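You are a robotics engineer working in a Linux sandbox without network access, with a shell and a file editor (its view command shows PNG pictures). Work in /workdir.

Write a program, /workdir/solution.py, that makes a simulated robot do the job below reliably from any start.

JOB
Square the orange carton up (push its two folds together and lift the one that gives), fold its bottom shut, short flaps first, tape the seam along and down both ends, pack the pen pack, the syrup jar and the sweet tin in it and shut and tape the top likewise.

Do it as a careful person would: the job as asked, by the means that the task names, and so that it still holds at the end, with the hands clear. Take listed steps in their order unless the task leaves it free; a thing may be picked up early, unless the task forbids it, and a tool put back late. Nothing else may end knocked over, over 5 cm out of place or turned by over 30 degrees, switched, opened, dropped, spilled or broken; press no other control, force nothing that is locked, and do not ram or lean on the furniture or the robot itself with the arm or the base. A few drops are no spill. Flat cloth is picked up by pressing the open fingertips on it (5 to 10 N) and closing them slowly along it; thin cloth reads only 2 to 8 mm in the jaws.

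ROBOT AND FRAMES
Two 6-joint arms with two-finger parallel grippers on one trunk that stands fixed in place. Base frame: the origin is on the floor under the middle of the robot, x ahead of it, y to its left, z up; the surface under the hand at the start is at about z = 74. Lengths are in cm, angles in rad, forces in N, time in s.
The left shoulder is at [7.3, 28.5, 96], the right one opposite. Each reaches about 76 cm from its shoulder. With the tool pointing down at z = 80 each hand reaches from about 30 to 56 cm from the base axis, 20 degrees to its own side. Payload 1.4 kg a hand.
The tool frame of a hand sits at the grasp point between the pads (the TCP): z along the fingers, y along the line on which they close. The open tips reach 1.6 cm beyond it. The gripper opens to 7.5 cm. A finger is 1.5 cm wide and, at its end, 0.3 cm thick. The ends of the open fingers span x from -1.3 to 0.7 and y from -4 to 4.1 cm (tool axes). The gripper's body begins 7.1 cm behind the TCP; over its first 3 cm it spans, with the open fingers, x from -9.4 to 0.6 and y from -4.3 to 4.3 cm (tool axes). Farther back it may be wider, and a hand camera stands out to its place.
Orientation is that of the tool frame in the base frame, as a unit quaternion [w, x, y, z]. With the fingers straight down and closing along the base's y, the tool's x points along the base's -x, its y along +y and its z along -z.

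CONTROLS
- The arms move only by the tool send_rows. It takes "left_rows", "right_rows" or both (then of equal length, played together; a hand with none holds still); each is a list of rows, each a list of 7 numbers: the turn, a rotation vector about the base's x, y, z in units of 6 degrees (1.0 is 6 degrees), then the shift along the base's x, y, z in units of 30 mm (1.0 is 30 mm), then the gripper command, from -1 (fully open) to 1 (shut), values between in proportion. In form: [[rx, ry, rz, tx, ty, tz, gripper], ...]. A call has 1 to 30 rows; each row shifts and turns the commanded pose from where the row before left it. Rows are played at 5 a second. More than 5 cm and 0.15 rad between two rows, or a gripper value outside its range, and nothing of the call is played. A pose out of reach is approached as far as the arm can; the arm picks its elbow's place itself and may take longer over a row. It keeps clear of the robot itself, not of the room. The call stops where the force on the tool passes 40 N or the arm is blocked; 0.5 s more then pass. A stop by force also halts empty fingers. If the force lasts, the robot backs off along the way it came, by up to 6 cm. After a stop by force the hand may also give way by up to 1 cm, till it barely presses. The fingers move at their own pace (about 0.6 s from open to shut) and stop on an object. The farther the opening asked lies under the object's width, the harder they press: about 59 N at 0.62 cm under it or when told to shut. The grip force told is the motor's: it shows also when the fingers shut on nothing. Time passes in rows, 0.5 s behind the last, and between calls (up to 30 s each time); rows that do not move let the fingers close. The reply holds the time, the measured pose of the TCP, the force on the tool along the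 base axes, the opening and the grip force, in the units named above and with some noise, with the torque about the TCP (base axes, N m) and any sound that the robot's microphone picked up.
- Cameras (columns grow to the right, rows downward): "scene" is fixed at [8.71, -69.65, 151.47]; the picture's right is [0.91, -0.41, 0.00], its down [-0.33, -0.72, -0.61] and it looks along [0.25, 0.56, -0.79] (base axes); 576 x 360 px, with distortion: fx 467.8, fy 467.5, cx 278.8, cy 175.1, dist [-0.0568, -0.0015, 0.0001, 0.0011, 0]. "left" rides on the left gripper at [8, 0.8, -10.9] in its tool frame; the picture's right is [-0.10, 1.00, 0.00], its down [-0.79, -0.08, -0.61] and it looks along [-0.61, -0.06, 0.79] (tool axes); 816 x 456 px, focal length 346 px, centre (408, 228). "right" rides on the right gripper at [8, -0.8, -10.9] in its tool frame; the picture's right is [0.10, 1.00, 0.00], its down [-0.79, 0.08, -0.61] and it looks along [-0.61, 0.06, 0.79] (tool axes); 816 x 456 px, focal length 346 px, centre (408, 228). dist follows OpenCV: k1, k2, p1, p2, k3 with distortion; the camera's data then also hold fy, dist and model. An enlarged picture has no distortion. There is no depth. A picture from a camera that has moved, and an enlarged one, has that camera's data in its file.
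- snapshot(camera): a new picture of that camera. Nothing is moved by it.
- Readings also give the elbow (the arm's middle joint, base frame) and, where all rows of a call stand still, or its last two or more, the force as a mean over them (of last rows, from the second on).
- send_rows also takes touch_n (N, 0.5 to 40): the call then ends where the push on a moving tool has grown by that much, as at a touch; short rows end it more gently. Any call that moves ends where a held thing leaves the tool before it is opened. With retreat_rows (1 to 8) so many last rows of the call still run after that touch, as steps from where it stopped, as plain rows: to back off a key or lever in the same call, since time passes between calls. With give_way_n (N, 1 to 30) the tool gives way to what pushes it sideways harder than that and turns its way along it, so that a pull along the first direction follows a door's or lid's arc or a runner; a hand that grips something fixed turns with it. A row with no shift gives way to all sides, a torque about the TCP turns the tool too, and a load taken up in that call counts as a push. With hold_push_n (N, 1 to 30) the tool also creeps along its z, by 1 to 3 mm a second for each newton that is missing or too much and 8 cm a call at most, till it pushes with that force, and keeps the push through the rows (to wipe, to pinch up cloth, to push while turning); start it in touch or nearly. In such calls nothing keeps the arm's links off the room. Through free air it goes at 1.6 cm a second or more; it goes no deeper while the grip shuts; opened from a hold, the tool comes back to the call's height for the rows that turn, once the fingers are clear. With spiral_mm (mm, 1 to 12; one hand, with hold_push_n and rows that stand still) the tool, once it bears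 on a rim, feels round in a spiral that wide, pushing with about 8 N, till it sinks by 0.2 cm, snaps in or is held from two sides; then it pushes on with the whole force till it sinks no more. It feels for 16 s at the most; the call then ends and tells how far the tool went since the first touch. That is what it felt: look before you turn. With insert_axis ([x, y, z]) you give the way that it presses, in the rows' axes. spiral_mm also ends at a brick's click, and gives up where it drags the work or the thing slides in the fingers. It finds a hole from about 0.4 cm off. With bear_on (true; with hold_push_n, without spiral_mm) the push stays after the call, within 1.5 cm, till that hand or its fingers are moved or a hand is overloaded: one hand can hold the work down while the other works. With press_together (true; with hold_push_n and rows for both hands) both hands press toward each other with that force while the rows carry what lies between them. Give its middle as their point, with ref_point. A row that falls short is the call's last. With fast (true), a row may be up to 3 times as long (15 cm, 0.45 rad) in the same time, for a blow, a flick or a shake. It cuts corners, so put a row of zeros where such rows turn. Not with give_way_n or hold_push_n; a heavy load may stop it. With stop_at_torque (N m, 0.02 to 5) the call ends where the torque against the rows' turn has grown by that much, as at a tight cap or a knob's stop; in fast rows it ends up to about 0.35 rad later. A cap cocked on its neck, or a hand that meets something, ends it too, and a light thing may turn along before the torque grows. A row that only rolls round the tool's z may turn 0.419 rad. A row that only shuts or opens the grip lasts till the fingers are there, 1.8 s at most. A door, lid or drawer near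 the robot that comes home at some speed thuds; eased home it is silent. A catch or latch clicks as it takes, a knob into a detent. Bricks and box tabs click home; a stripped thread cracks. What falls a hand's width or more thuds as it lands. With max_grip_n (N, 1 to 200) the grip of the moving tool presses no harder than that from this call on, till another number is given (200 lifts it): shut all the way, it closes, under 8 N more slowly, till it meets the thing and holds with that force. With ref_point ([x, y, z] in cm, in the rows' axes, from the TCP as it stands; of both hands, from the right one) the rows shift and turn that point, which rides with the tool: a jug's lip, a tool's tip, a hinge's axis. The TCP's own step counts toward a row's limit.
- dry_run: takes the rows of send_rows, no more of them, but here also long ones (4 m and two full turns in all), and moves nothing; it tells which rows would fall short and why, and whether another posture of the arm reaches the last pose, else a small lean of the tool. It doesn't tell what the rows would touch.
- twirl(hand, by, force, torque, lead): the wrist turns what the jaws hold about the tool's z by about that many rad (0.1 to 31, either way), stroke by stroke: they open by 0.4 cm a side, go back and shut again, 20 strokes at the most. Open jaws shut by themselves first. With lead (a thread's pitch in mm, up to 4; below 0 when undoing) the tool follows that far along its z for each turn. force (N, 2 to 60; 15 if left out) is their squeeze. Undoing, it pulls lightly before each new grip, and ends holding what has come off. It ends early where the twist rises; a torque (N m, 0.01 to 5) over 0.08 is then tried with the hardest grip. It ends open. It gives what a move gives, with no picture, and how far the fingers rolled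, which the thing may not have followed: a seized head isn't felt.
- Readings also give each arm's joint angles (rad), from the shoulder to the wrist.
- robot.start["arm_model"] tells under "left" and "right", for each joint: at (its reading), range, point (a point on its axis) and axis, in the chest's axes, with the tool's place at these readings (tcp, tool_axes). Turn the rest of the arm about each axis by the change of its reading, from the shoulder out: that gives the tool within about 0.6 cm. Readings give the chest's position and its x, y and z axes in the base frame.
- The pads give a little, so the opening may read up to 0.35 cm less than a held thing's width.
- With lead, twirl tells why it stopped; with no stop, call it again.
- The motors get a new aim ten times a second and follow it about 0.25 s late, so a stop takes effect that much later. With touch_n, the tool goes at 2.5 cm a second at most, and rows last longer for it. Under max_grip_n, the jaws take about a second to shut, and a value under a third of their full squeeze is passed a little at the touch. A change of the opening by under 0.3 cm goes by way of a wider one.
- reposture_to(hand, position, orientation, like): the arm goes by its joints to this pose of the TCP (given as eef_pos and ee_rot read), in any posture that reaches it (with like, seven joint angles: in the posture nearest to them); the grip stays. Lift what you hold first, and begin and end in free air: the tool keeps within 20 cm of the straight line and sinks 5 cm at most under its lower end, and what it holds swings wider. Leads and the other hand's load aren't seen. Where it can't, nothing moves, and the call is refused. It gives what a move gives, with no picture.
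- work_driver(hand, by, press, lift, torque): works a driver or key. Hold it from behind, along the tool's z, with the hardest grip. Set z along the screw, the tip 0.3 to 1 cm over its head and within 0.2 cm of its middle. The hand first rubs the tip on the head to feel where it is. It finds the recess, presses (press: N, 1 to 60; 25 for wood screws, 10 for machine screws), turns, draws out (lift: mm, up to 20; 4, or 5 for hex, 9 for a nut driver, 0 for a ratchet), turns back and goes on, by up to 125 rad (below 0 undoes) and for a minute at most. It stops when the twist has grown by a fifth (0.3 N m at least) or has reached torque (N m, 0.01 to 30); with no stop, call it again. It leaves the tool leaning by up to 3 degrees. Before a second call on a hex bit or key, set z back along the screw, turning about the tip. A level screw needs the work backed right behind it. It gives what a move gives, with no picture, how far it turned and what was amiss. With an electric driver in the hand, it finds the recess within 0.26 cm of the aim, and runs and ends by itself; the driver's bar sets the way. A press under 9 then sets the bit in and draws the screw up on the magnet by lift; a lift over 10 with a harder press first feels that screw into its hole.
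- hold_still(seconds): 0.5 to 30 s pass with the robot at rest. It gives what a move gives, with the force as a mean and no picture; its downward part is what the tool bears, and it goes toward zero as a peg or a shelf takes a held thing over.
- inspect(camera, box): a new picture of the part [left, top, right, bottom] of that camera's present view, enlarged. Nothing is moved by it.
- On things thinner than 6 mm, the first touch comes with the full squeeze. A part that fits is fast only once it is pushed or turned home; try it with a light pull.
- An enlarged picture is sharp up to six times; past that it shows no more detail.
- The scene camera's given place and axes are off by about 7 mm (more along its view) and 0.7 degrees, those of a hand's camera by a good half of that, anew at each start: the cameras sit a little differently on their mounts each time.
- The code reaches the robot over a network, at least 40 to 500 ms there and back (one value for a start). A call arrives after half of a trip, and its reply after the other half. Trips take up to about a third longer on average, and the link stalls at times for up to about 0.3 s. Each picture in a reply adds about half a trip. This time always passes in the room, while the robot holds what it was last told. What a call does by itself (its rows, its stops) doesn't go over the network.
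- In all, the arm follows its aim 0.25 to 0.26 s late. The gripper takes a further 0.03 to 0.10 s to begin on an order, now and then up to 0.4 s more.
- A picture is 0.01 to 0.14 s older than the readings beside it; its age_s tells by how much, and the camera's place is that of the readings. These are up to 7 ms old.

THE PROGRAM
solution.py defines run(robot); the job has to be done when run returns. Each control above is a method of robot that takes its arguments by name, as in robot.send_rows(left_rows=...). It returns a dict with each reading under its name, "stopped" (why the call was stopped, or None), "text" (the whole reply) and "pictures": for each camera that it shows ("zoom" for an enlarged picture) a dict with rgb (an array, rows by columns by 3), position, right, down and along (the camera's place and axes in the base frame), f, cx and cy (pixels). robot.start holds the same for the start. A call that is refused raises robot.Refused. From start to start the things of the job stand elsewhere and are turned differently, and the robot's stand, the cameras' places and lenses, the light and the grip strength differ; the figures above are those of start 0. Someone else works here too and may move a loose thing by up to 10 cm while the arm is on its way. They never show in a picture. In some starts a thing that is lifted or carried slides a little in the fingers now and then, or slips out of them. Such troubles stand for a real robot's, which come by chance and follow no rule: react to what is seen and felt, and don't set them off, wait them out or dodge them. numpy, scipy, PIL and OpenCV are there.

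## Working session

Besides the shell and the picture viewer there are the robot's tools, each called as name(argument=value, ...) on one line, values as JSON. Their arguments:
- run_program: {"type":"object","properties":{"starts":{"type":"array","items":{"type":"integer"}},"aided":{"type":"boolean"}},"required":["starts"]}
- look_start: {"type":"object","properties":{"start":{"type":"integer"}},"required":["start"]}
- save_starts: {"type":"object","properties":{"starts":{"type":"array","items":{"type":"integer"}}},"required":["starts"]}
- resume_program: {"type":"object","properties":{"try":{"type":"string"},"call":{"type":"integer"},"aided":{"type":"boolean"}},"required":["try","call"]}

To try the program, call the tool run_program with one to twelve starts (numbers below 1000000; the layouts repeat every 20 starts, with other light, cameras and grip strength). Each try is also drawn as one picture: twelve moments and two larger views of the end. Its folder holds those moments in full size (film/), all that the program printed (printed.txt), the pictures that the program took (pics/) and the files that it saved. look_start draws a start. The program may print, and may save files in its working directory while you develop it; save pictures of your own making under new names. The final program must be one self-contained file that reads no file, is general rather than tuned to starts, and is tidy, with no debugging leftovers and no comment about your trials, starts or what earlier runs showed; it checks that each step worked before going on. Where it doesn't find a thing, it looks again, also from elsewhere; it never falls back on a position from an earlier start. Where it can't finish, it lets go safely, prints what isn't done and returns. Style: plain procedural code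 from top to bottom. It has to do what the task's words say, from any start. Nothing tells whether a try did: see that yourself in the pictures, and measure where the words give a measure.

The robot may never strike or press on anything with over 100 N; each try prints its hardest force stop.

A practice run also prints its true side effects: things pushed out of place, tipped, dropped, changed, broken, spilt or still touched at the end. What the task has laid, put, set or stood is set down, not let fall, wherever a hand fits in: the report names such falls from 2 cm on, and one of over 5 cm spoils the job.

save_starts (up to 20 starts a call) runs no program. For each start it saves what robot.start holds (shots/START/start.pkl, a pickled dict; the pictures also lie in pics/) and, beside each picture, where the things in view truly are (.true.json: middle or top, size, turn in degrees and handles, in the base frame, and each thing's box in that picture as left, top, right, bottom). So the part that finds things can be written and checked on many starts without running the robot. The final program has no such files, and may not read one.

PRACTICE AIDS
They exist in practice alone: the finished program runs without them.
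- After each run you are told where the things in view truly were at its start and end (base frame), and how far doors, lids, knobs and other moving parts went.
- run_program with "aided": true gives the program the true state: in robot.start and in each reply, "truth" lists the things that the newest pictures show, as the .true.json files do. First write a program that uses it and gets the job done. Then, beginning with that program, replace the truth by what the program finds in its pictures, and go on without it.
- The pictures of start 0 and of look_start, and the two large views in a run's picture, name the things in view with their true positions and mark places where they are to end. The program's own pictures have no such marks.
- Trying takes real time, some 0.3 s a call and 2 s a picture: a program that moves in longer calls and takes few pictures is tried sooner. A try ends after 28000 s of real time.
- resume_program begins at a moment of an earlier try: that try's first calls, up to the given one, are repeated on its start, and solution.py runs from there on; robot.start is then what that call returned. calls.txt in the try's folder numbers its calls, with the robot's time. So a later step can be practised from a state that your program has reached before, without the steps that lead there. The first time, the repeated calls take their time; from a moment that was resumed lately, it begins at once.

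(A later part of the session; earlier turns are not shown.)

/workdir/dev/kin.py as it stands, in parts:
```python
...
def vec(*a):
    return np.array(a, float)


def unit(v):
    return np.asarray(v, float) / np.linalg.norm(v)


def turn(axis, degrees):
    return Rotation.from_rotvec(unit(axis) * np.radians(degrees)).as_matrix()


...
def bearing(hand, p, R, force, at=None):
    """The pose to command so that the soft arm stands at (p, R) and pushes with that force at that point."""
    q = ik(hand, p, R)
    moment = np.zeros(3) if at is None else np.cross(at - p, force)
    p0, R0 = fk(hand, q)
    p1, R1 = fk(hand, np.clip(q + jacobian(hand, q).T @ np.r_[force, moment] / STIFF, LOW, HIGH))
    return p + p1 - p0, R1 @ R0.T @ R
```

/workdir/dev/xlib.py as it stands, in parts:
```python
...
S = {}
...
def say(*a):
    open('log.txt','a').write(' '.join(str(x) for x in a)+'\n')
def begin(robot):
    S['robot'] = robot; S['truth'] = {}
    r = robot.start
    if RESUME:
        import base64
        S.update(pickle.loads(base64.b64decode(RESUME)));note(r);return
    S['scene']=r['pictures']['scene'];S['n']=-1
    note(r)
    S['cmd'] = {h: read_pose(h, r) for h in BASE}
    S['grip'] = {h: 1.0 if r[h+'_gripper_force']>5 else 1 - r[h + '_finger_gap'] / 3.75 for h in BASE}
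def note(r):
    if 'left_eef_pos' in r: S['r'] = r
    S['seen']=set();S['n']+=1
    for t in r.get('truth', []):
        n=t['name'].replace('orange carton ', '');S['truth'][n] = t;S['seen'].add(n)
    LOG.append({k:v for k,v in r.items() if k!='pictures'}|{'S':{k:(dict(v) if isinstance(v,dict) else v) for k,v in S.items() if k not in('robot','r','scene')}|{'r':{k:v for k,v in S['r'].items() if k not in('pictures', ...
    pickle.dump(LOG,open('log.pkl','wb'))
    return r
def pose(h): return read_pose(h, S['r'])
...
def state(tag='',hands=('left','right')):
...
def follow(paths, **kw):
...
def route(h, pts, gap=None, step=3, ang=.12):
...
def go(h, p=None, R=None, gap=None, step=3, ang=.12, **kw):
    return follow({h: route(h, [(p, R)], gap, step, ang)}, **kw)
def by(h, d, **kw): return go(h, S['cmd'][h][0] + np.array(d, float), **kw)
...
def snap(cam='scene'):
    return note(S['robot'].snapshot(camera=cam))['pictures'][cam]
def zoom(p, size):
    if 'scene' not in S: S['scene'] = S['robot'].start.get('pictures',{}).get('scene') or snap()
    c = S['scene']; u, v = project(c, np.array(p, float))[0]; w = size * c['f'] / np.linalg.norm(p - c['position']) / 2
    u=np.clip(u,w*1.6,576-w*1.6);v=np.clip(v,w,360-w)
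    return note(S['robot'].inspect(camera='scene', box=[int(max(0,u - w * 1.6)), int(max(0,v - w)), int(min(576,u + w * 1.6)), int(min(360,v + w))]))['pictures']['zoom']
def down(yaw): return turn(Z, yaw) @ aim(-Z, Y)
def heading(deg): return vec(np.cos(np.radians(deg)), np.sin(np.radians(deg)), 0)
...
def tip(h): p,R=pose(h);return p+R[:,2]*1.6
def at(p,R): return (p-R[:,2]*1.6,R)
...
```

View /workdir/v/a.png

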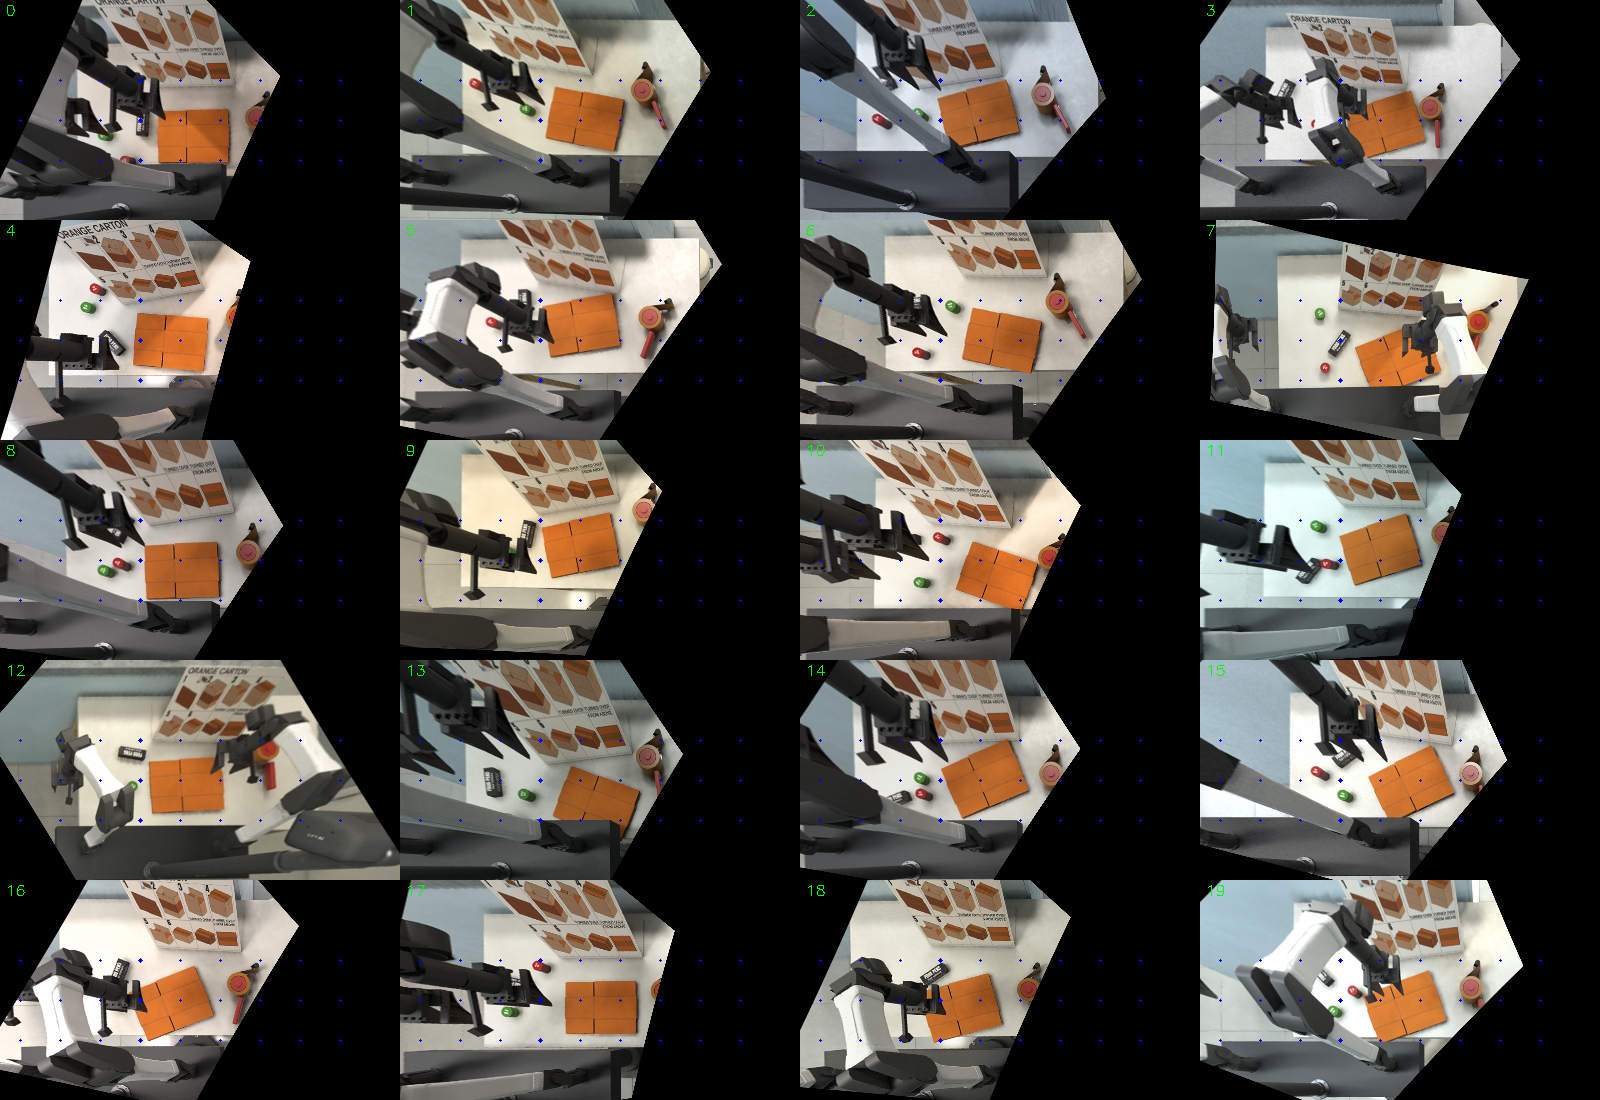

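run_program(starts=[4], aided=true)

```text
start 4: the program ran to its end; ended at 26 s after 20 calls; force stops 0; side effects: kit carton back is still touched; kit carton front bottom is still touched; picture: runs/012_start4/film.png
truly, at the start (base frame, cm): orange carton middle [39.0, -9.3, 74.2], turned -95.0 degrees; pen pack middle [37.7, 11.9, 75.1], turned -137.0 degrees; orange carton inside top [34.1, -8.8, 81.8], turned -95.0 degrees; syrup jar middle [63.6, 18.1, 75.9], turned -62.0 degrees; sweet tin middle [55.0, 23.4, 75.4], turned 67.0 degrees; orange carton left bottom flap middle [30.3, -5.5, 74.8], turned to 0.0 degrees (shut 90.0, open 0.0); orange carton front bottom flap middle [29.7, -8.5, 74.2], turned to 0.0 degrees (shut 90.0, open 0.0); orange carton left wall middle [39.3, -6.2, 74.8], turned to 2.0 degrees (shut 90.0, open 0.0); orange carton back bottom flap middle [28.4, -23.4, 75.1], turned to 0.0 degrees (shut 90.0, open 0.0); orange carton right bottom flap middle [28.6, -26.4, 74.4], turned to -0.0 degrees (shut 90.0, open 0.0); orange carton back wall middle [37.8, -24.2, 75.1], turned to 178.0 degrees (shut 90.0, open 0.0); orange carton left top flap middle [48.2, -7.0, 74.8], turned to 0.0 degrees (shut 90.0, open 0.0); orange carton right wall middle [37.5, -27.2, 74.4], turned to 2.0 degrees (shut 90.0, open 0.0); orange carton front top flap middle [48.4, -10.0, 74.2], turned to 0.0 degrees (shut 90.0, open 0.0); orange carton back top flap middle [47.1, -25.0, 75.1], turned to 0.0 degrees (shut 90.0, open 0.0); orange carton right top flap middle [46.5, -27.9, 74.4], turned to -0.0 degrees (shut 90.0, open 0.0)
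truly, at the end (base frame, cm): orange carton middle [39.4, -7.4, 74.2], turned -90.0 degrees; pen pack middle [37.7, 11.9, 75.1], turned -137.0 degrees; orange carton inside top [34.5, -7.4, 81.8], turned -90.0 degrees; syrup jar middle [63.6, 18.1, 75.9], turned -62.0 degrees; sweet tin middle [55.0, 23.4, 75.4], turned 67.0 degrees; orange carton front bottom flap middle [30.1, -7.4, 74.2], turned to -0.0 degrees (shut 90.0, open 0.0); orange carton left bottom flap middle [30.4, -4.4, 74.8], turned to 0.3 degrees (shut 90.0, open 0.0); orange carton right wall middle [39.5, -25.4, 74.4], turned to 2.0 degrees (shut 90.0, open 0.0); orange carton right bottom flap middle [30.5, -25.4, 74.4], turned to 0.1 degrees (shut 90.0, open 0.0); orange carton back wall middle [39.5, -22.3, 75.1], turned to 178.0 degrees (shut 90.0, open 0.0); orange carton back bottom flap middle [30.1, -22.4, 75.1], turned to 0.0 degrees (shut 90.0, open 0.0); orange carton left wall middle [39.4, -4.3, 74.8], turned to 2.0 degrees (shut 90.0, open 0.0); orange carton back top flap middle [48.9, -22.3, 75.1], turned to 0.1 degrees (shut 90.0, open 0.0); red tape gun middle [46.3, -52.9, 76.9], turned 24.0 degrees; orange carton left top flap middle [48.4, -4.3, 74.8], turned to 0.0 degrees (shut 90.0, open 0.0); orange carton front top flap middle [48.8, -7.3, 74.2], turned to 0.2 degrees (shut 90.0, open 0.0)
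truly, parts that move: orange carton left bottom flap turns from 90 (shut) to 0 (open) degrees: 0 at the start, 0 to 0.4 on the way, 0.3 at the end; orange carton front bottom flap turns from 90 (shut) to 0 (open) degrees: 0 at the start, -0.1 to 0 on the way, -0 at the end; orange carton left wall turns from 90 (shut) to 0 (open) degrees: 2 at the start, 2 to 9.6 on the way, 2 at the end; orange carton back bottom flap turns from 90 (shut) to 0 (open) degrees: 0 at the start, 0 to 0 on the way, 0 at the end; orange carton right bottom flap turns from 90 (shut) to 0 (open) degrees: -0 at the start, -0 to 0.1 on the way, 0.1 at the end; orange carton back wall turns from 90 (shut) to 0 (open) degrees: 178 at the start, 170.4 to 178 on the way, 178 at the end; orange carton left top flap turns from 90 (shut) to 0 (open) degrees: 0 at the start, 0 to 0 on the way, 0 at the end; orange carton right wall turns from 90 (shut) to 0 (open) degrees: 2 at the start, 2 to 9.6 on the way, 2 at the end
```

```bash
cd /workdir; ./lg; ./sheet - 2
```

```text
[ 0.2 -0.  -1. ]
1 above L(25.5 -8.9 79.8) F(0.3 -0.2 -0.4)  R(36.4 -37.7 80.2) F(0.2 -0.4 0.8)  rw=2 C(39.0 -9.3 74.2)-95,0
1.0 -0.7248197483979967 74.70165690408388
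0.75 -0.6144246228878896 74.68024057614313
0.5 -0.42393576007818035 74.93089853635524
9 down L(25.0 -9.3 76.5) F(2.5 -0.8 -7.8)  R(36.6 -37.0 75.6) F(0.3 0.8 -0.7)  rw=2 C(39.2 -9.3 74.2)-95,0
10 a1.2 L(25.1 -9.3 76.5) F(2.3 -0.8 -7.9)  R(36.9 -35.6 75.2) F(0.1 2.2 -1.3)  rw=2 C(39.3 -9.1 74.2)-94,0
11 a4 L(25.1 -9.3 76.5) F(2.1 -0.9 -7.9)  R(37.4 -35.3 75.5) F(-0.8 2.2 0.0)  rw=3 C(39.4 -8.8 74.2)-94,0
12 a8 L(25.2 -9.2 76.4) F(1.9 -1.0 -7.8)  R(37.7 -35.0 76.3) F(-1.2 2.8 -0.1)  rw=6 C(39.4 -8.6 74.2)-93,0
13 a12 L(25.2 -9.1 76.5) F(1.9 -1.2 -8.0)  R(38.0 -34.6 76.9) F(-1.4 3.2 0.1)  rw=7 C(39.4 -8.2 74.4)-92,1
16 a16 L(25.2 -8.8 76.5) F(2.0 -1.4 -8.1)  R(38.3 -34.1 77.6) F(-1.6 3.8 -0.0)  rw=8 C(39.4 -7.8 74.9)-91,3
17 a20 L(25.1 -8.8 76.4) F(2.0 -1.5 -8.3)  R(38.5 -33.9 78.3) F(-1.8 3.6 0.5)  rw=9 C(39.3 -7.6 75.4)-91,5
18 a25 L(25.2 -8.7 76.4) F(1.8 -1.6 -8.1)  R(38.6 -33.6 79.2) F(-2.1 3.7 0.8)  rw=10 C(39.3 -7.3 76.1)-90,9
19 a10 L(25.2 -8.7 76.4) F(1.8 -1.5 -8.1)  R(36.9 -32.9 77.3) F(0.5 1.1 -0.1)  rw=2 C(39.4 -7.4 74.2)-90,0
20 a4 L(25.2 -8.7 76.4) F(1.8 -1.5 -8.1)  R(36.8 -32.9 76.1) F(0.6 0.5 -0.2)  rw=2 C(39.4 -7.4 74.2)-90,0
20 25.6 s send_rows
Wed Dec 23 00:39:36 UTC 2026
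/workdir/runs/012_start4 2
```

View /workdir/v/a.png

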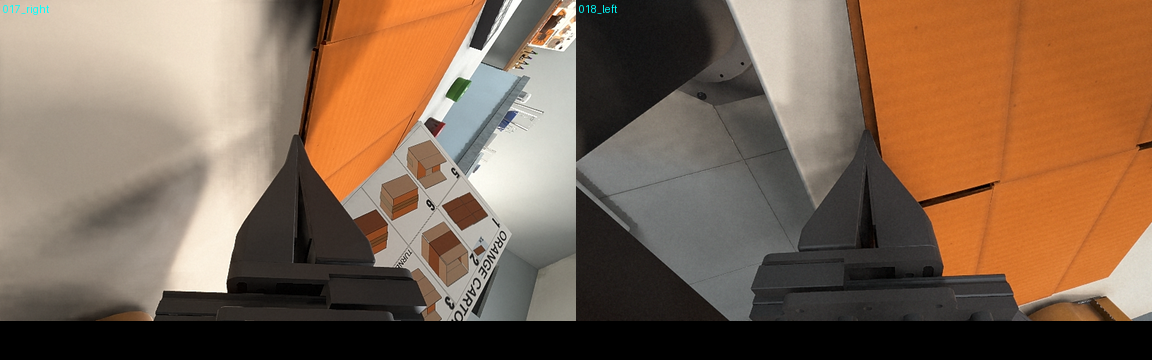

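```bash
cd /workdir; ./mk <<'E'
def run(robot):
    begin(robot)
    for aL,aR in((0,38),):
        T=S['truth'];c=T['orange carton'];u=heading(c['yaw']);C=np.array(c['centre']);C[2]=74
        yaw=c['yaw']+90;v=heading(yaw)
        lf=C-u*10.5;rf=C+u*25.5
        RL=turn(v,-aL)@down(yaw);RR=turn(v,aR)@down(yaw)
        tl=lambda p,F=0:bearing('left',p-RL[:,2]*1.7,RL,u*F*.4-Z*F*.7-Z*min(F,3),p)
        tr=lambda p,F=0:bearing('right',p-RR[:,2]*1.7,RR,-u*F,p)
        def both(a,b,F=0,step=1):
            return follow({'left':route('left',[tl(a,F)],gap=0,step=step,ang=step*.04),'right':route('right',[tr(b,F)],gap=0,step=step,ang=step*.04)})
        both(lf-u*1+Z*5,rf+u*1.5+Z*5,step=3)
        both(lf-u*1-Z*.5,rf+u*1.5-Z*.0);state('down')
        for F,z in((3,0),(6,0),(6,1.5),(9,1.5),(12,1.5),(15,1.5),(18,1.5),(21,1.5),(24,1.5),(27,1.5),(30,1.5)):
            r=both(lf-u*1-Z*.2,rf-u*.5+Z*z,F);state(f'{aL} {aR} F{F}')
            if T['right wall']['now']>4 or r['stopped']:break
        robot.inspect(camera='right',box=[340,140,476,216]);robot.inspect(camera='left',box=[340,140,476,216]);S['n']+=2
E
```

```text
(no output)
```

run_program(starts=[18], aided=true)

```text
start 18: the program ran to its end; ended at 18 s after 15 calls; force stops 0; side effects: kit carton right is still touched; kit carton left is still touched; picture: runs/013_start18/film.png
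truly, at the start (base frame, cm): orange carton middle [33.8, -3.1, 74.2], turned -76.0 degrees; pen pack middle [52.5, 2.1, 75.1], turned -57.0 degrees; orange carton inside top [29.0, -4.3, 81.8], turned -76.0 degrees; syrup jar middle [55.7, 31.8, 75.9], turned -92.0 degrees; sweet tin middle [44.6, 18.7, 75.4], turned 117.0 degrees; orange carton back wall middle [37.5, -17.7, 75.1], turned to 178.0 degrees (shut 90.0, open 0.0); orange carton back bottom flap middle [28.4, -20.0, 75.1], turned to 0.0 degrees (shut 90.0, open 0.0); orange carton front bottom flap middle [24.7, -5.4, 74.2], turned to 0.0 degrees (shut 90.0, open 0.0); orange carton left wall middle [33.1, -0.2, 74.8], turned to 2.0 degrees (shut 90.0, open 0.0); orange carton left bottom flap middle [24.3, -2.4, 74.8], turned to 0.0 degrees (shut 90.0, open 0.0); orange carton right wall middle [38.2, -20.6, 74.4], turned to 2.0 degrees (shut 90.0, open 0.0); orange carton right bottom flap middle [29.5, -22.8, 74.4], turned to -0.0 degrees (shut 90.0, open 0.0); orange carton back top flap middle [46.6, -15.4, 75.1], turned to 0.0 degrees (shut 90.0, open 0.0); orange carton front top flap middle [42.9, -0.8, 74.2], turned to 0.0 degrees (shut 90.0, open 0.0); orange carton left top flap middle [41.8, 2.0, 74.8], turned to 0.0 degrees (shut 90.0, open 0.0); orange carton right top flap middle [46.9, -18.4, 74.4], turned to -0.0 degrees (shut 90.0, open 0.0)
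truly, at the end (base frame, cm): orange carton middle [33.5, -2.1, 74.8], turned -77.0 degrees; pen pack middle [52.5, 2.1, 75.1], turned -57.0 degrees; orange carton inside top [28.5, -2.7, 82.5], turned -77.0 degrees; syrup jar middle [55.7, 31.8, 75.9], turned -92.0 degrees; sweet tin middle [44.6, 18.7, 75.4], turned 117.0 degrees; orange carton left wall middle [32.8, 0.9, 75.3], turned to 2.0 degrees (shut 90.0, open 0.0); orange carton right wall middle [37.5, -19.6, 76.1], turned to 2.0 degrees (shut 90.0, open 0.0); orange carton back wall middle [36.8, -16.6, 76.6], turned to 178.0 degrees (shut 90.0, open 0.0); orange carton left top flap middle [41.5, 2.9, 75.3], turned to 0.0 degrees (shut 90.0, open 0.0); orange carton left bottom flap middle [24.0, -1.1, 75.3], turned to 0.0 degrees (shut 90.0, open 0.0); orange carton right bottom flap middle [28.7, -21.6, 76.1], turned to -0.0 degrees (shut 90.0, open 0.0); orange carton front top flap middle [42.6, 0.0, 74.8], turned to 0.0 degrees (shut 90.0, open 0.0); orange carton front bottom flap middle [24.3, -4.2, 74.8], turned to 0.0 degrees (shut 90.0, open 0.0); orange carton back top flap middle [45.9, -14.5, 76.6], turned to 0.0 degrees (shut 90.0, open 0.0); orange carton back bottom flap middle [27.6, -18.7, 76.6], turned to 0.0 degrees (shut 90.0, open 0.0); red tape gun middle [40.1, -46.3, 76.9], turned 9.0 degrees
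truly, parts that move: orange carton back wall turns from 90 (shut) to 0 (open) degrees: 178 at the start, 178 to 178 on the way, 178 at the end; orange carton back bottom flap turns from 90 (shut) to 0 (open) degrees: 0 at the start, 0 to 0 on the way, 0 at the end; orange carton front bottom flap turns from 90 (shut) to 0 (open) degrees: 0 at the start, 0 to 0 on the way, 0 at the end; orange carton left wall turns from 90 (shut) to 0 (open) degrees: 2 at the start, 2 to 2 on the way, 2 at the end; orange carton left bottom flap turns from 90 (shut) to 0 (open) degrees: 0 at the start, 0 to 0 on the way, 0 at the end; orange carton right wall turns from 90 (shut) to 0 (open) degrees: 2 at the start, 2 to 2 on the way, 2 at the end; orange carton right bottom flap turns from 90 (shut) to 0 (open) degrees: -0 at the start, -0 to -0 on the way, -0 at the end; orange carton back top flap turns from 90 (shut) to 0 (open) degrees: 0 at the start, 0 to 0 on the way, 0 at the end
```

```bash
cd /workdir; ./lg; ./sheet - 2
```

```text
2 down L(31.1 8.0 75.7) F(-0.1 -0.4 -3.2)  R(40.8 -30.4 75.6) F(-0.2 1.0 -1.2)  rw=2 C(33.8 -3.1 74.2)-76,0
3 0 38 F3 L(31.1 8.0 75.7) F(0.2 -1.3 -6.4)  R(39.6 -27.9 75.4) F(-0.3 1.9 -0.4)  rw=2 C(33.6 -2.1 74.2)-76,0
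4 0 38 F6 L(31.1 8.0 75.7) F(0.5 -2.5 -8.3)  R(39.6 -27.8 75.5) F(-0.8 4.6 0.0)  rw=2 C(33.6 -2.1 74.2)-76,0
5 0 38 F6 L(31.1 8.0 75.7) F(0.5 -2.5 -8.3)  R(39.6 -27.8 76.6) F(-0.8 4.2 0.9)  rw=2 C(33.6 -2.1 74.5)-76,2
6 0 38 F9 L(31.1 7.9 75.7) F(0.8 -3.7 -10.3)  R(39.6 -27.7 76.9) F(-1.4 7.2 0.7)  rw=2 C(33.6 -2.1 74.6)-76,2
7 0 38 F12 L(31.1 7.9 75.7) F(1.2 -4.9 -12.1)  R(39.5 -27.6 77.1) F(-2.0 10.5 0.3)  rw=2 C(33.6 -2.1 74.6)-76,3
8 0 38 F15 L(31.1 7.9 75.7) F(1.5 -6.1 -14.2)  R(39.5 -27.5 77.1) F(-2.8 13.4 0.6)  rw=2 C(33.6 -2.1 74.7)-77,3
9 0 38 F18 L(31.1 7.8 75.7) F(1.8 -7.3 -16.1)  R(39.4 -27.5 77.3) F(-3.3 16.4 0.5)  rw=2 C(33.5 -2.1 74.7)-77,3
10 0 38 F21 L(31.1 7.8 75.7) F(2.2 -8.6 -17.9)  R(39.3 -27.4 77.5) F(-3.8 19.6 0.2)  rw=2 C(33.5 -2.1 74.8)-77,3
11 0 38 F24 L(31.1 7.8 75.7) F(2.4 -9.8 -19.9)  R(39.2 -27.3 77.5) F(-4.4 22.5 0.5)  rw=2 C(33.5 -2.1 74.8)-77,3
12 0 38 F27 L(31.2 7.8 75.7) F(2.8 -11.0 -22.0)  R(39.1 -27.2 77.6) F(-5.0 25.6 0.3)  rw=2 C(33.5 -2.1 74.8)-77,3
13 0 38 F30 L(31.2 7.8 75.6) F(3.1 -12.2 -23.6)  R(39.0 -27.1 77.6) F(-5.7 28.6 0.7)  rw=2 C(33.5 -2.1 74.8)-77,3
15 17.9 s inspect
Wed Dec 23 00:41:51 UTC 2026
/workdir/runs/013_start18 2
```

View /workdir/v/a.png

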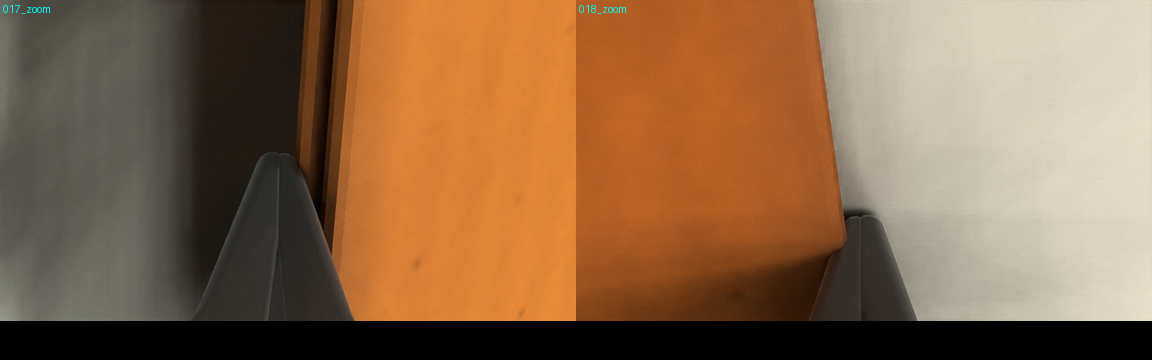

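```bash
cd /workdir; ./mk <<'E'
def run(robot):
    begin(robot)
    for aL,aR in((50,50),):
        T=S['truth'];c=T['orange carton'];u=heading(c['yaw']);C=np.array(c['centre']);C[2]=74
        yaw=c['yaw']+90;v=heading(yaw)
        lf=C-u*10.5;rf=C+u*25.5
        RL=turn(v,-aL)@down(yaw);RR=turn(v,aR)@down(yaw)
        tl=lambda p,F=0:bearing('left',p-RL[:,2]*1.6,RL,u*F*.6-Z*F*.4-Z*min(F,2),p)
        tr=lambda p,F=0:bearing('right',p-RR[:,2]*1.6,RR,-u*F,p)
        def both(a,b,F=0,step=1):
            return follow({'left':route('left',[tl(a,F)],gap=0,step=step,ang=step*.04),'right':route('right',[tr(b,F)],gap=0,step=step,ang=step*.04)})
        both(lf-u*1+Z*5,rf+u*1.5+Z*5,step=3)
        both(lf-u*1-Z*.3,rf+u*1.5-Z*.3);state('down');z0=tip('right')[2];say(tip('left'),tip('right'))
        z=z0-74+.6
        for d in(1.3,1,.6):
            both(lf-u*1-Z*.2,rf+u*d+Z*z);say(tip('right')[2]-z0);z+=(z0+.52-tip('right')[2])*.8
        for F,dz in((0,0),(3,0),(6,0),(6,1),(9,1),(12,1),(15,1),(18,1),(21,1),(24,1),(27,1),(30,1)):
            r=both(lf-u*1-Z*.2,rf-u*.5+Z*(z+dz),F,step=.5);state(f'{aL} {aR} F{F} {tip("right")[2]-z0:.2f}')
            if F==3: robot.inspect(camera='right',box=[340,140,476,216]);robot.inspect(camera='left',box=[340,140,476,216]);S['n']+=2
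            if T['right wall']['now']>4 or r['stopped']:break
        snap('right');snap('left')
E
```

```text
(no output)
```

run_program(starts=[18], aided=true)

```text
start 18: the program ran to its end; ended at 19 s after 17 calls; force stops 0; side effects: kit carton is still touched; kit carton back is still touched; picture: runs/014_start18/film.png
truly, at the start (base frame, cm): orange carton middle [33.8, -3.1, 74.2], turned -76.0 degrees; pen pack middle [52.5, 2.1, 75.1], turned -57.0 degrees; orange carton inside top [29.0, -4.3, 81.8], turned -76.0 degrees; syrup jar middle [55.7, 31.8, 75.9], turned -92.0 degrees; sweet tin middle [44.6, 18.7, 75.4], turned 117.0 degrees; orange carton back wall middle [37.5, -17.7, 75.1], turned to 178.0 degrees (shut 90.0, open 0.0); orange carton back bottom flap middle [28.4, -20.0, 75.1], turned to 0.0 degrees (shut 90.0, open 0.0); orange carton front bottom flap middle [24.7, -5.4, 74.2], turned to 0.0 degrees (shut 90.0, open 0.0); orange carton left wall middle [33.1, -0.2, 74.8], turned to 2.0 degrees (shut 90.0, open 0.0); orange carton left bottom flap middle [24.3, -2.4, 74.8], turned to 0.0 degrees (shut 90.0, open 0.0); orange carton right wall middle [38.2, -20.6, 74.4], turned to 2.0 degrees (shut 90.0, open 0.0); orange carton right bottom flap middle [29.5, -22.8, 74.4], turned to -0.0 degrees (shut 90.0, open 0.0); orange carton back top flap middle [46.6, -15.4, 75.1], turned to 0.0 degrees (shut 90.0, open 0.0); orange carton front top flap middle [42.9, -0.8, 74.2], turned to 0.0 degrees (shut 90.0, open 0.0); orange carton left top flap middle [41.8, 2.0, 74.8], turned to 0.0 degrees (shut 90.0, open 0.0); orange carton right top flap middle [46.9, -18.4, 74.4], turned to -0.0 degrees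 (shut 90.0, open 0.0)
truly, at the end (base frame, cm): orange carton middle [33.4, -2.0, 74.2], turned -76.0 degrees; pen pack middle [52.5, 2.1, 75.1], turned -57.0 degrees; orange carton inside top [28.6, -3.2, 81.8], turned -76.0 degrees; syrup jar middle [55.7, 31.8, 75.9], turned -92.0 degrees; sweet tin middle [44.6, 18.7, 75.4], turned 117.0 degrees; orange carton left wall middle [32.7, 1.0, 75.5], turned to 7.6 degrees (shut 90.0, open 0.0); orange carton right wall middle [37.7, -19.4, 75.2], turned to 7.6 degrees (shut 90.0, open 0.0); orange carton back wall middle [37.0, -16.4, 76.5], turned to 172.4 degrees (shut 90.0, open 0.0); orange carton left top flap middle [41.4, 3.2, 75.5], turned to 0.0 degrees (shut 90.0, open 0.0); orange carton right top flap middle [46.4, -17.3, 75.2], turned to -0.0 degrees (shut 90.0, open 0.0); orange carton left bottom flap middle [24.0, -1.1, 75.6], turned to 0.0 degrees (shut 90.0, open 0.0); orange carton right bottom flap middle [29.0, -21.6, 75.2], turned to -0.0 degrees (shut 90.0, open 0.0); orange carton front top flap middle [42.6, 0.2, 74.2], turned to 0.0 degrees (shut 90.0, open 0.0); orange carton back top flap middle [46.1, -14.2, 76.5], turned to 0.0 degrees (shut 90.0, open 0.0); orange carton back bottom flap middle [27.9, -18.6, 76.5], turned to 0.0 degrees (shut 90.0, open 0.0); orange carton front bottom flap middle [24.3, -4.2, 74.2], turned to 0.0 degrees (shut 90.0, open 0.0)
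truly, parts that move: orange carton back wall turns from 90 (shut) to 0 (open) degrees: 178 at the start, 172.4 to 178 on the way, 172.4 at the end; orange carton back bottom flap turns from 90 (shut) to 0 (open) degrees: 0 at the start, 0 to 0 on the way, 0 at the end; orange carton front bottom flap turns from 90 (shut) to 0 (open) degrees: 0 at the start, 0 to 0 on the way, 0 at the end; orange carton left wall turns from 90 (shut) to 0 (open) degrees: 2 at the start, 2 to 7.6 on the way, 7.6 at the end; orange carton left bottom flap turns from 90 (shut) to 0 (open) degrees: 0 at the start, 0 to 0 on the way, 0 at the end; orange carton right wall turns from 90 (shut) to 0 (open) degrees: 2 at the start, 2 to 7.6 on the way, 7.6 at the end; orange carton right bottom flap turns from 90 (shut) to 0 (open) degrees: -0 at the start, -0 to -0 on the way, -0 at the end; orange carton back top flap turns from 90 (shut) to 0 (open) degrees: 0 at the start, 0 to 0 on the way, 0 at the end
```

```bash
cd /workdir; ./lg; ./sheet - 2
```

```text
2 down L(30.7 9.4 75.5) F(0.8 -5.3 -4.8)  R(40.6 -30.5 75.1) F(0.2 0.7 -0.8)  rw=2 C(33.8 -3.1 74.2)-76,0
[31.   8.2 74.5] [ 40.3 -29.3  74. ]
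0.3702868166742661
0.6323268797654436
0.5257202617562484
6 50 50 F0 0.43 L(30.7 9.3 75.5) F(0.8 -4.4 -4.2)  R(40.1 -28.9 75.5) F(0.2 1.0 -0.4)  rw=2 C(33.7 -2.8 74.2)-76,0
7 50 50 F3 0.90 L(30.8 9.3 75.4) F(0.9 -5.5 -7.2)  R(39.9 -28.1 76.0) F(-0.5 1.6 -0.2)  rw=2 C(33.5 -2.0 74.2)-76,0
10 50 50 F6 0.92 L(30.8 9.3 75.4) F(1.5 -7.3 -8.3)  R(39.8 -28.0 76.0) F(-1.0 4.4 0.1)  rw=2 C(33.5 -2.0 74.2)-76,0
11 50 50 F6 1.59 L(30.8 9.3 75.4) F(1.5 -7.3 -8.3)  R(39.8 -28.0 76.6) F(-0.7 3.8 0.7)  rw=2 C(33.5 -2.0 74.4)-76,1
12 50 50 F9 1.88 L(30.8 9.3 75.4) F(1.9 -8.9 -9.4)  R(39.8 -27.9 76.9) F(-1.6 6.9 0.5)  rw=2 C(33.5 -2.0 74.5)-76,2
13 50 50 F12 1.97 L(30.8 9.3 75.4) F(2.6 -10.9 -10.5)  R(39.7 -27.8 77.0) F(-2.0 9.8 0.6)  rw=2 C(33.5 -2.0 74.5)-76,2
14 50 50 F15 2.28 L(30.8 9.3 75.4) F(2.9 -12.4 -11.6)  R(39.6 -27.7 77.3) F(-2.6 13.0 0.0)  rw=2 C(33.5 -2.0 74.6)-76,2
15 50 50 F18 2.35 L(30.8 9.3 75.4) F(3.5 -14.3 -12.6)  R(39.6 -27.6 77.4) F(-3.3 15.9 0.0)  rw=8 C(33.4 -2.0 74.2)-76,0
17 18.7 s snapshot
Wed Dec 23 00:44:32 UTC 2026
/workdir/runs/014_start18 4
```

View /workdir/v/a.png

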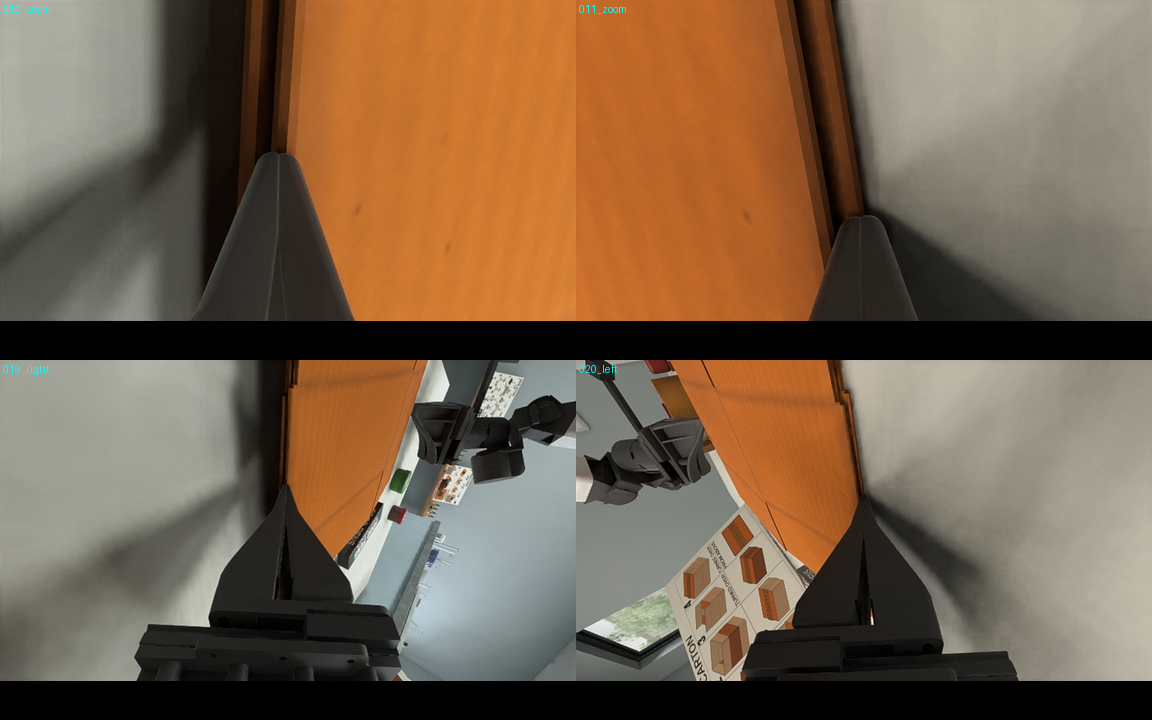

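```bash
cd /workdir
./mk 14 17 <<'E'
def run(robot):
    begin(robot)
    aL=aR=50
    T=S['truth'];c=T['orange carton'];u=heading(c['yaw']);C=np.array(c['centre']);C[2]=74
    yaw=c['yaw']+90;v=heading(yaw)
    RL=turn(v,-aL)@down(yaw);RR=turn(v,aR)@down(yaw)
    pl=tip('left');P=C+u*10.5+Z*.33
    def arc(a,r): return P+r*(u*np.cos(np.radians(a))+Z*np.sin(np.radians(a)))
    def both(a,r,F,step=.7):
        p=arc(a,r);d=unit(pl-p)
        follow({'left':route('left',[bearing('left',*at(pl,RL),u*F*.6-Z*F*.4-Z*3,pl)],step=step),'right':route('right',[bearing('right',*at(p,RR),d*F,p)],step=step)});state(f'a{a}')
    for a,F in((12,14),(20,12),(30,10),(45,8),(60,7),(75,6),(90,6)): both(a,15,F)
    snap('right')
    for a in(90,80,70,55,35): both(a,15,0)
    both(60,11,0);both(90,11,0);both(110,11,0);both(125,11,0);snap()
    both(100,11,0);both(80,11,0);both(50,11,0)
E
```

```text
(no output)
```

resume_program(try="014_start18", call=17, aided=true)

```text
start 18: the program ran to its end; ended at 53 s after 21 calls; force stops 0; side effects: none; picture: runs/015_start18/film.png
truly, at the start (base frame, cm): orange carton middle [33.8, -3.1, 74.2], turned -76.0 degrees; pen pack middle [52.5, 2.1, 75.1], turned -57.0 degrees; orange carton inside top [29.0, -4.3, 81.8], turned -76.0 degrees; syrup jar middle [55.7, 31.8, 75.9], turned -92.0 degrees; sweet tin middle [44.6, 18.7, 75.4], turned 117.0 degrees; orange carton back wall middle [37.5, -17.7, 75.1], turned to 178.0 degrees (shut 90.0, open 0.0); orange carton back bottom flap middle [28.4, -20.0, 75.1], turned to 0.0 degrees (shut 90.0, open 0.0); orange carton front bottom flap middle [24.7, -5.4, 74.2], turned to 0.0 degrees (shut 90.0, open 0.0); orange carton left wall middle [33.1, -0.2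, 74.8], turned to 2.0 degrees (shut 90.0, open 0.0); orange carton left bottom flap middle [24.3, -2.4, 74.8], turned to 0.0 degrees (shut 90.0, open 0.0); orange carton right wall middle [38.2, -20.6, 74.4], turned to 2.0 degrees (shut 90.0, open 0.0); orange carton right bottom flap middle [29.5, -22.8, 74.4], turned to -0.0 degrees (shut 90.0, open 0.0); orange carton back top flap middle [46.6, -15.4, 75.1], turned to 0.0 degrees (shut 90.0, open 0.0); orange carton front top flap middle [42.9, -0.8, 74.2], turned to 0.0 degrees (shut 90.0, open 0.0); orange carton left top flap middle [41.8, 2.0, 74.8], turned to 0.0 degrees (shut 90.0, open 0.0); orange carton right top flap middle [46.9, -18.4, 74.4], turned to -0.0 degrees (shut 90.0, open 0.0)
truly, at the end (base frame, cm): orange carton middle [33.5, -1.8, 74.2], turned -76.0 degrees; pen pack middle [52.5, 2.1, 75.1], turned -57.0 degrees; orange carton inside top [28.7, -3.0, 81.8], turned -76.0 degrees; syrup jar middle [55.7, 31.8, 75.9], turned -92.0 degrees; sweet tin middle [44.6, 18.7, 75.4], turned 117.0 degrees; orange carton right wall middle [36.8, -15.4, 81.0], turned to 63.6 degrees (shut 90.0, open 0.0); orange carton left wall middle [31.7, 5.4, 81.2], turned to 63.6 degrees (shut 90.0, open 0.0); orange carton right top flap middle [45.6, -13.2, 81.0], turned to -0.0 degrees (shut 90.0, open 0.0); orange carton right bottom flap middle [28.1, -17.5, 81.0], turned to -0.0 degrees (shut 90.0, open 0.0); orange carton left top flap middle [40.5, 7.4, 81.1], turned to 1.2 degrees (shut 90.0, open 0.0); orange carton left bottom flap middle [23.0, 3.2, 81.2], turned to 0.0 degrees (shut 90.0, open 0.0); orange carton back wall middle [35.1, -8.2, 88.0], turned to 116.4 degrees (shut 90.0, open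 0.0); orange carton front bottom flap middle [24.4, -4.0, 74.2], turned to 0.3 degrees (shut 90.0, open 0.0); orange carton back top flap middle [44.2, -6.0, 88.1], turned to -1.1 degrees (shut 90.0, open 0.0); orange carton back bottom flap middle [26.0, -10.5, 88.0], turned to 0.0 degrees (shut 90.0, open 0.0); red tape gun middle [40.1, -46.3, 76.9], turned 9.0 degrees
truly, parts that move: orange carton back wall turns from 90 (shut) to 0 (open) degrees: 178 at the start, 58 to 178 on the way, 116.4 at the end; orange carton back bottom flap turns from 90 (shut) to 0 (open) degrees: 0 at the start, 0 to 0 on the way, 0 at the end; orange carton front bottom flap turns from 90 (shut) to 0 (open) degrees: 0 at the start, 0 to 0.3 on the way, 0.3 at the end; orange carton left wall turns from 90 (shut) to 0 (open) degrees: 2 at the start, 2 to 122 on the way, 63.6 at the end; orange carton left bottom flap turns from 90 (shut) to 0 (open) degrees: 0 at the start, 0 to 0 on the way, 0 at the end; orange carton right wall turns from 90 (shut) to 0 (open) degrees: 2 at the start, 2 to 122 on the way, 63.6 at the end; orange carton right bottom flap turns from 90 (shut) to 0 (open) degrees: -0 at the start, -0 to -0 on the way, -0 at the end; orange carton back top flap turns from 90 (shut) to 0 (open) degrees: 0 at the start, -1.1 to 0 on the way, -1.1 at the end
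```

```bash
cd /workdir; ./lg; ./sheet - 2
```

```text
19 a12 L(30.8 9.4 75.4) F(2.3 -10.3 -10.6)  R(39.3 -27.3 78.5) F(-2.4 13.2 -1.1)  rw=12 C(33.4 -1.9 74.2)-77,0
20 a20 L(30.8 9.4 75.5) F(1.7 -8.8 -9.7)  R(39.3 -27.0 80.1) F(-2.4 11.3 -0.9)  rw=15 C(33.4 -1.8 74.4)-77,1
21 a30 L(30.8 9.4 75.5) F(1.7 -8.1 -9.0)  R(39.0 -26.0 82.5) F(-1.5 9.0 -0.8)  rw=28 C(33.4 -1.8 74.2)-77,0
22 a45 L(30.8 9.4 75.5) F(1.5 -7.2 -8.2)  R(38.5 -23.4 86.0) F(-1.2 6.7 -2.0)  rw=45 C(33.4 -1.8 74.2)-76,0
23 a60 L(30.8 9.4 75.5) F(1.4 -6.7 -7.9)  R(37.7 -20.1 88.4) F(-0.6 4.2 -2.3)  rw=62 C(33.4 -1.9 74.2)-76,0
24 a75 L(30.8 9.4 75.5) F(1.3 -6.1 -7.5)  R(36.9 -16.8 89.9) F(-0.5 3.6 -2.7)  rw=76 C(33.4 -1.9 74.2)-76,0
25 a90 L(30.8 9.4 75.5) F(1.2 -6.1 -7.4)  R(36.0 -12.8 90.5) F(-0.2 2.9 -3.4)  rw=92 C(33.4 -1.9 74.3)-76,1
27 a90 L(30.7 9.4 75.5) F(0.5 -2.9 -5.3)  R(36.1 -13.2 90.5) F(0.5 0.1 -0.7)  rw=91 C(33.4 -1.9 74.3)-76,1
28 a80 L(30.7 9.4 75.5) F(0.5 -2.9 -5.3)  R(36.9 -15.9 90.2) F(0.0 0.2 0.2)  rw=80 C(33.5 -1.9 74.2)-76,0
29 a70 L(30.7 9.4 75.5) F(0.5 -2.9 -5.3)  R(37.5 -18.3 89.5) F(0.0 -0.4 0.8)  rw=70 C(33.5 -1.9 74.2)-76,0
30 a55 L(30.7 9.4 75.5) F(0.5 -2.9 -5.3)  R(38.3 -21.6 87.7) F(-0.0 -0.1 0.4)  rw=55 C(33.5 -1.9 74.2)-76,0
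31 a35 L(30.7 9.4 75.5) F(0.6 -2.9 -5.3)  R(39.3 -25.1 84.2) F(0.0 -0.4 -0.0)  rw=38 C(33.5 -1.9 74.2)-76,0
32 a60 L(30.7 9.5 75.5) F(0.6 -3.5 -5.7)  R(37.9 -19.2 88.5) F(-1.0 9.6 -13.6)  rw=66 C(33.5 -1.8 74.2)-76,0
33 a90 L(30.7 9.5 75.5) F(0.7 -3.6 -5.7)  R(36.5 -13.6 87.2) F(-0.5 2.8 -3.7)  rw=90 C(33.5 -1.9 74.3)-76,0
34 a110 L(30.7 9.5 75.5) F(0.7 -3.6 -5.7)  R(35.6 -9.9 85.9) F(-0.2 1.7 -1.6)  rw=109 C(33.5 -1.9 74.3)-76,1
35 a125 L(30.8 9.6 75.5) F(0.9 -4.8 -6.6)  R(35.0 -8.3 85.0) F(-0.4 7.7 -5.4)  bt=-1 lt=6 rw=122 C(33.5 -2.4 74.5)-77,2
37 a100 L(30.8 9.6 75.5) F(0.9 -4.9 -6.6)  R(35.9 -11.5 86.2) F(0.2 0.3 0.1)  bt=-1 lt=1 rw=100 C(33.4 -1.8 74.4)-77,0
38 a80 L(30.8 9.6 75.5) F(0.9 -4.9 -6.6)  R(36.7 -15.1 86.2) F(0.1 -0.5 0.7)  bt=-1 lt=1 rw=82 C(33.5 -1.8 74.2)-76,0
39 a50 L(30.8 9.6 75.5) F(0.9 -5.1 -6.7)  R(38.0 -20.1 83.9) F(-0.0 -0.1 -0.1)  bt=-1 lt=1 rw=64 C(33.5 -1.8 74.2)-76,0
38 52.8 s send_rows
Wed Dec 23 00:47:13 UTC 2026
/workdir/runs/015_start18 3
```

View /workdir/v/a.png

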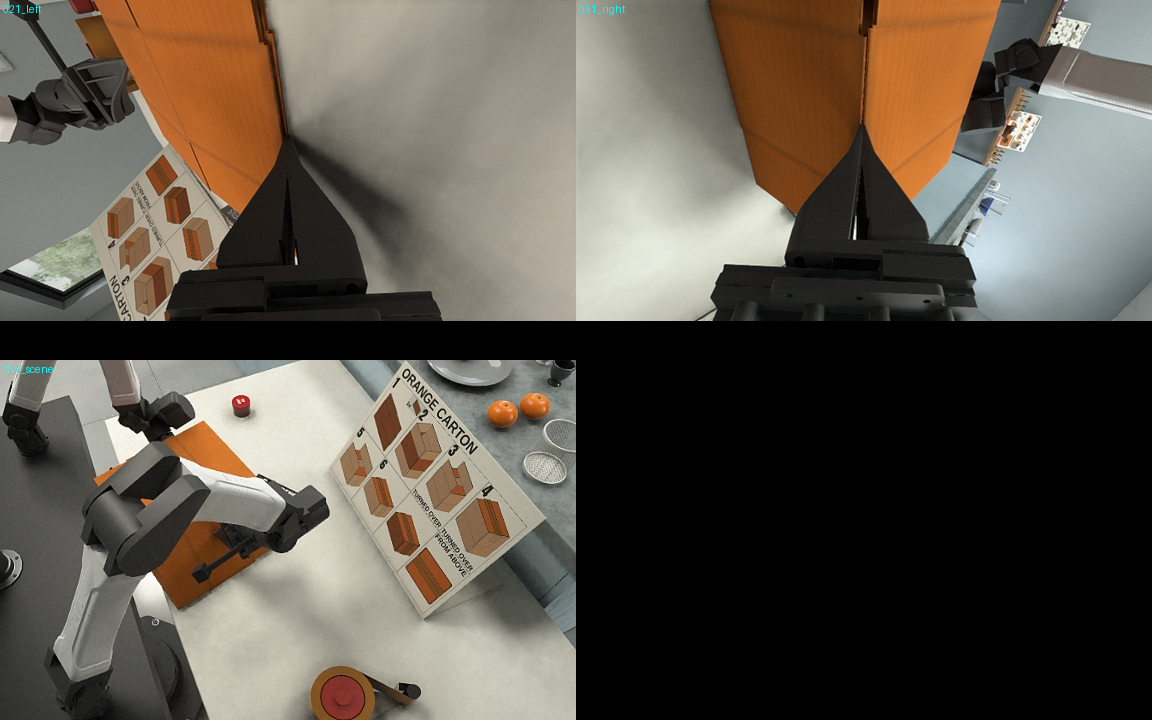

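```bash
cd /workdir; cat >> dev/xlib.py <<'E'
def mount(h):
    s=1 if h=='left' else -1
    r=unit([-.102*s,.995,0]);a=unit([-.609,-.0625*s,.79]);a=unit(a-r*(a@r))
    return vec(8,.8*s,-10.9),np.column_stack([r,np.cross(a,r),a])
def zoomh(h,p,size):
    P,R=pose(h);t,M=mount(h);q=(p-P-R@t)@(R@M);u,v=q[:2]/q[2]*346.4+[408,228];w=max(38,size*346.4/q[2]/2)
    u=np.clip(u,w*1.79,816-w*1.79);v=np.clip(v,w,456-w)
    return note(S['robot'].inspect(camera=h, box=[int(max(0,u - w * 1.79)), int(max(0,v - w)), int(min(816,u + w * 1.79)), int(min(456,v + w))]))['pictures']['zoom']
E
sed -i "s/S.update(pickle.loads(base64.b64decode(RESUME)));note(r);return/S.update(pickle.loads(base64.b64decode(RESUME)));S['n']-=1;note(r);return/" dev/xlib.py
./mk <<'E'
def run(robot):
    begin(robot)
    T=S['truth'];g=T['red tape gun'];G=np.array(g['centre']);Rg=turn(Z,g['yaw'])
    nose=G+Rg@vec(13,-2,0)
    go('right',G+Rg@vec(2,0,14),down(g['yaw']));by('right',[0,0,0]);snap('right');state('a')
    go('right',nose+Rg@vec(6,0,12),down(g['yaw']));by('right',[0,0,0]);zoomh('right',nose,12);state('a')
    go('right',nose+Rg@vec(0,4,7),turn(Rg@X,-25)@down(g['yaw']-100));by('right',[0,0,0]);zoomh('right',nose,12);state('a')
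    go('right',nose+Rg@vec(0,0,12),down(g['yaw']))
    go('right',nose+Rg@vec(0,-6,7),turn(Rg@X,35)@down(g['yaw']+80));by('right',[0,0,0]);zoomh('right',nose,12);state('a')
    zoom(G,25)
E
```

```text
(no output)
```

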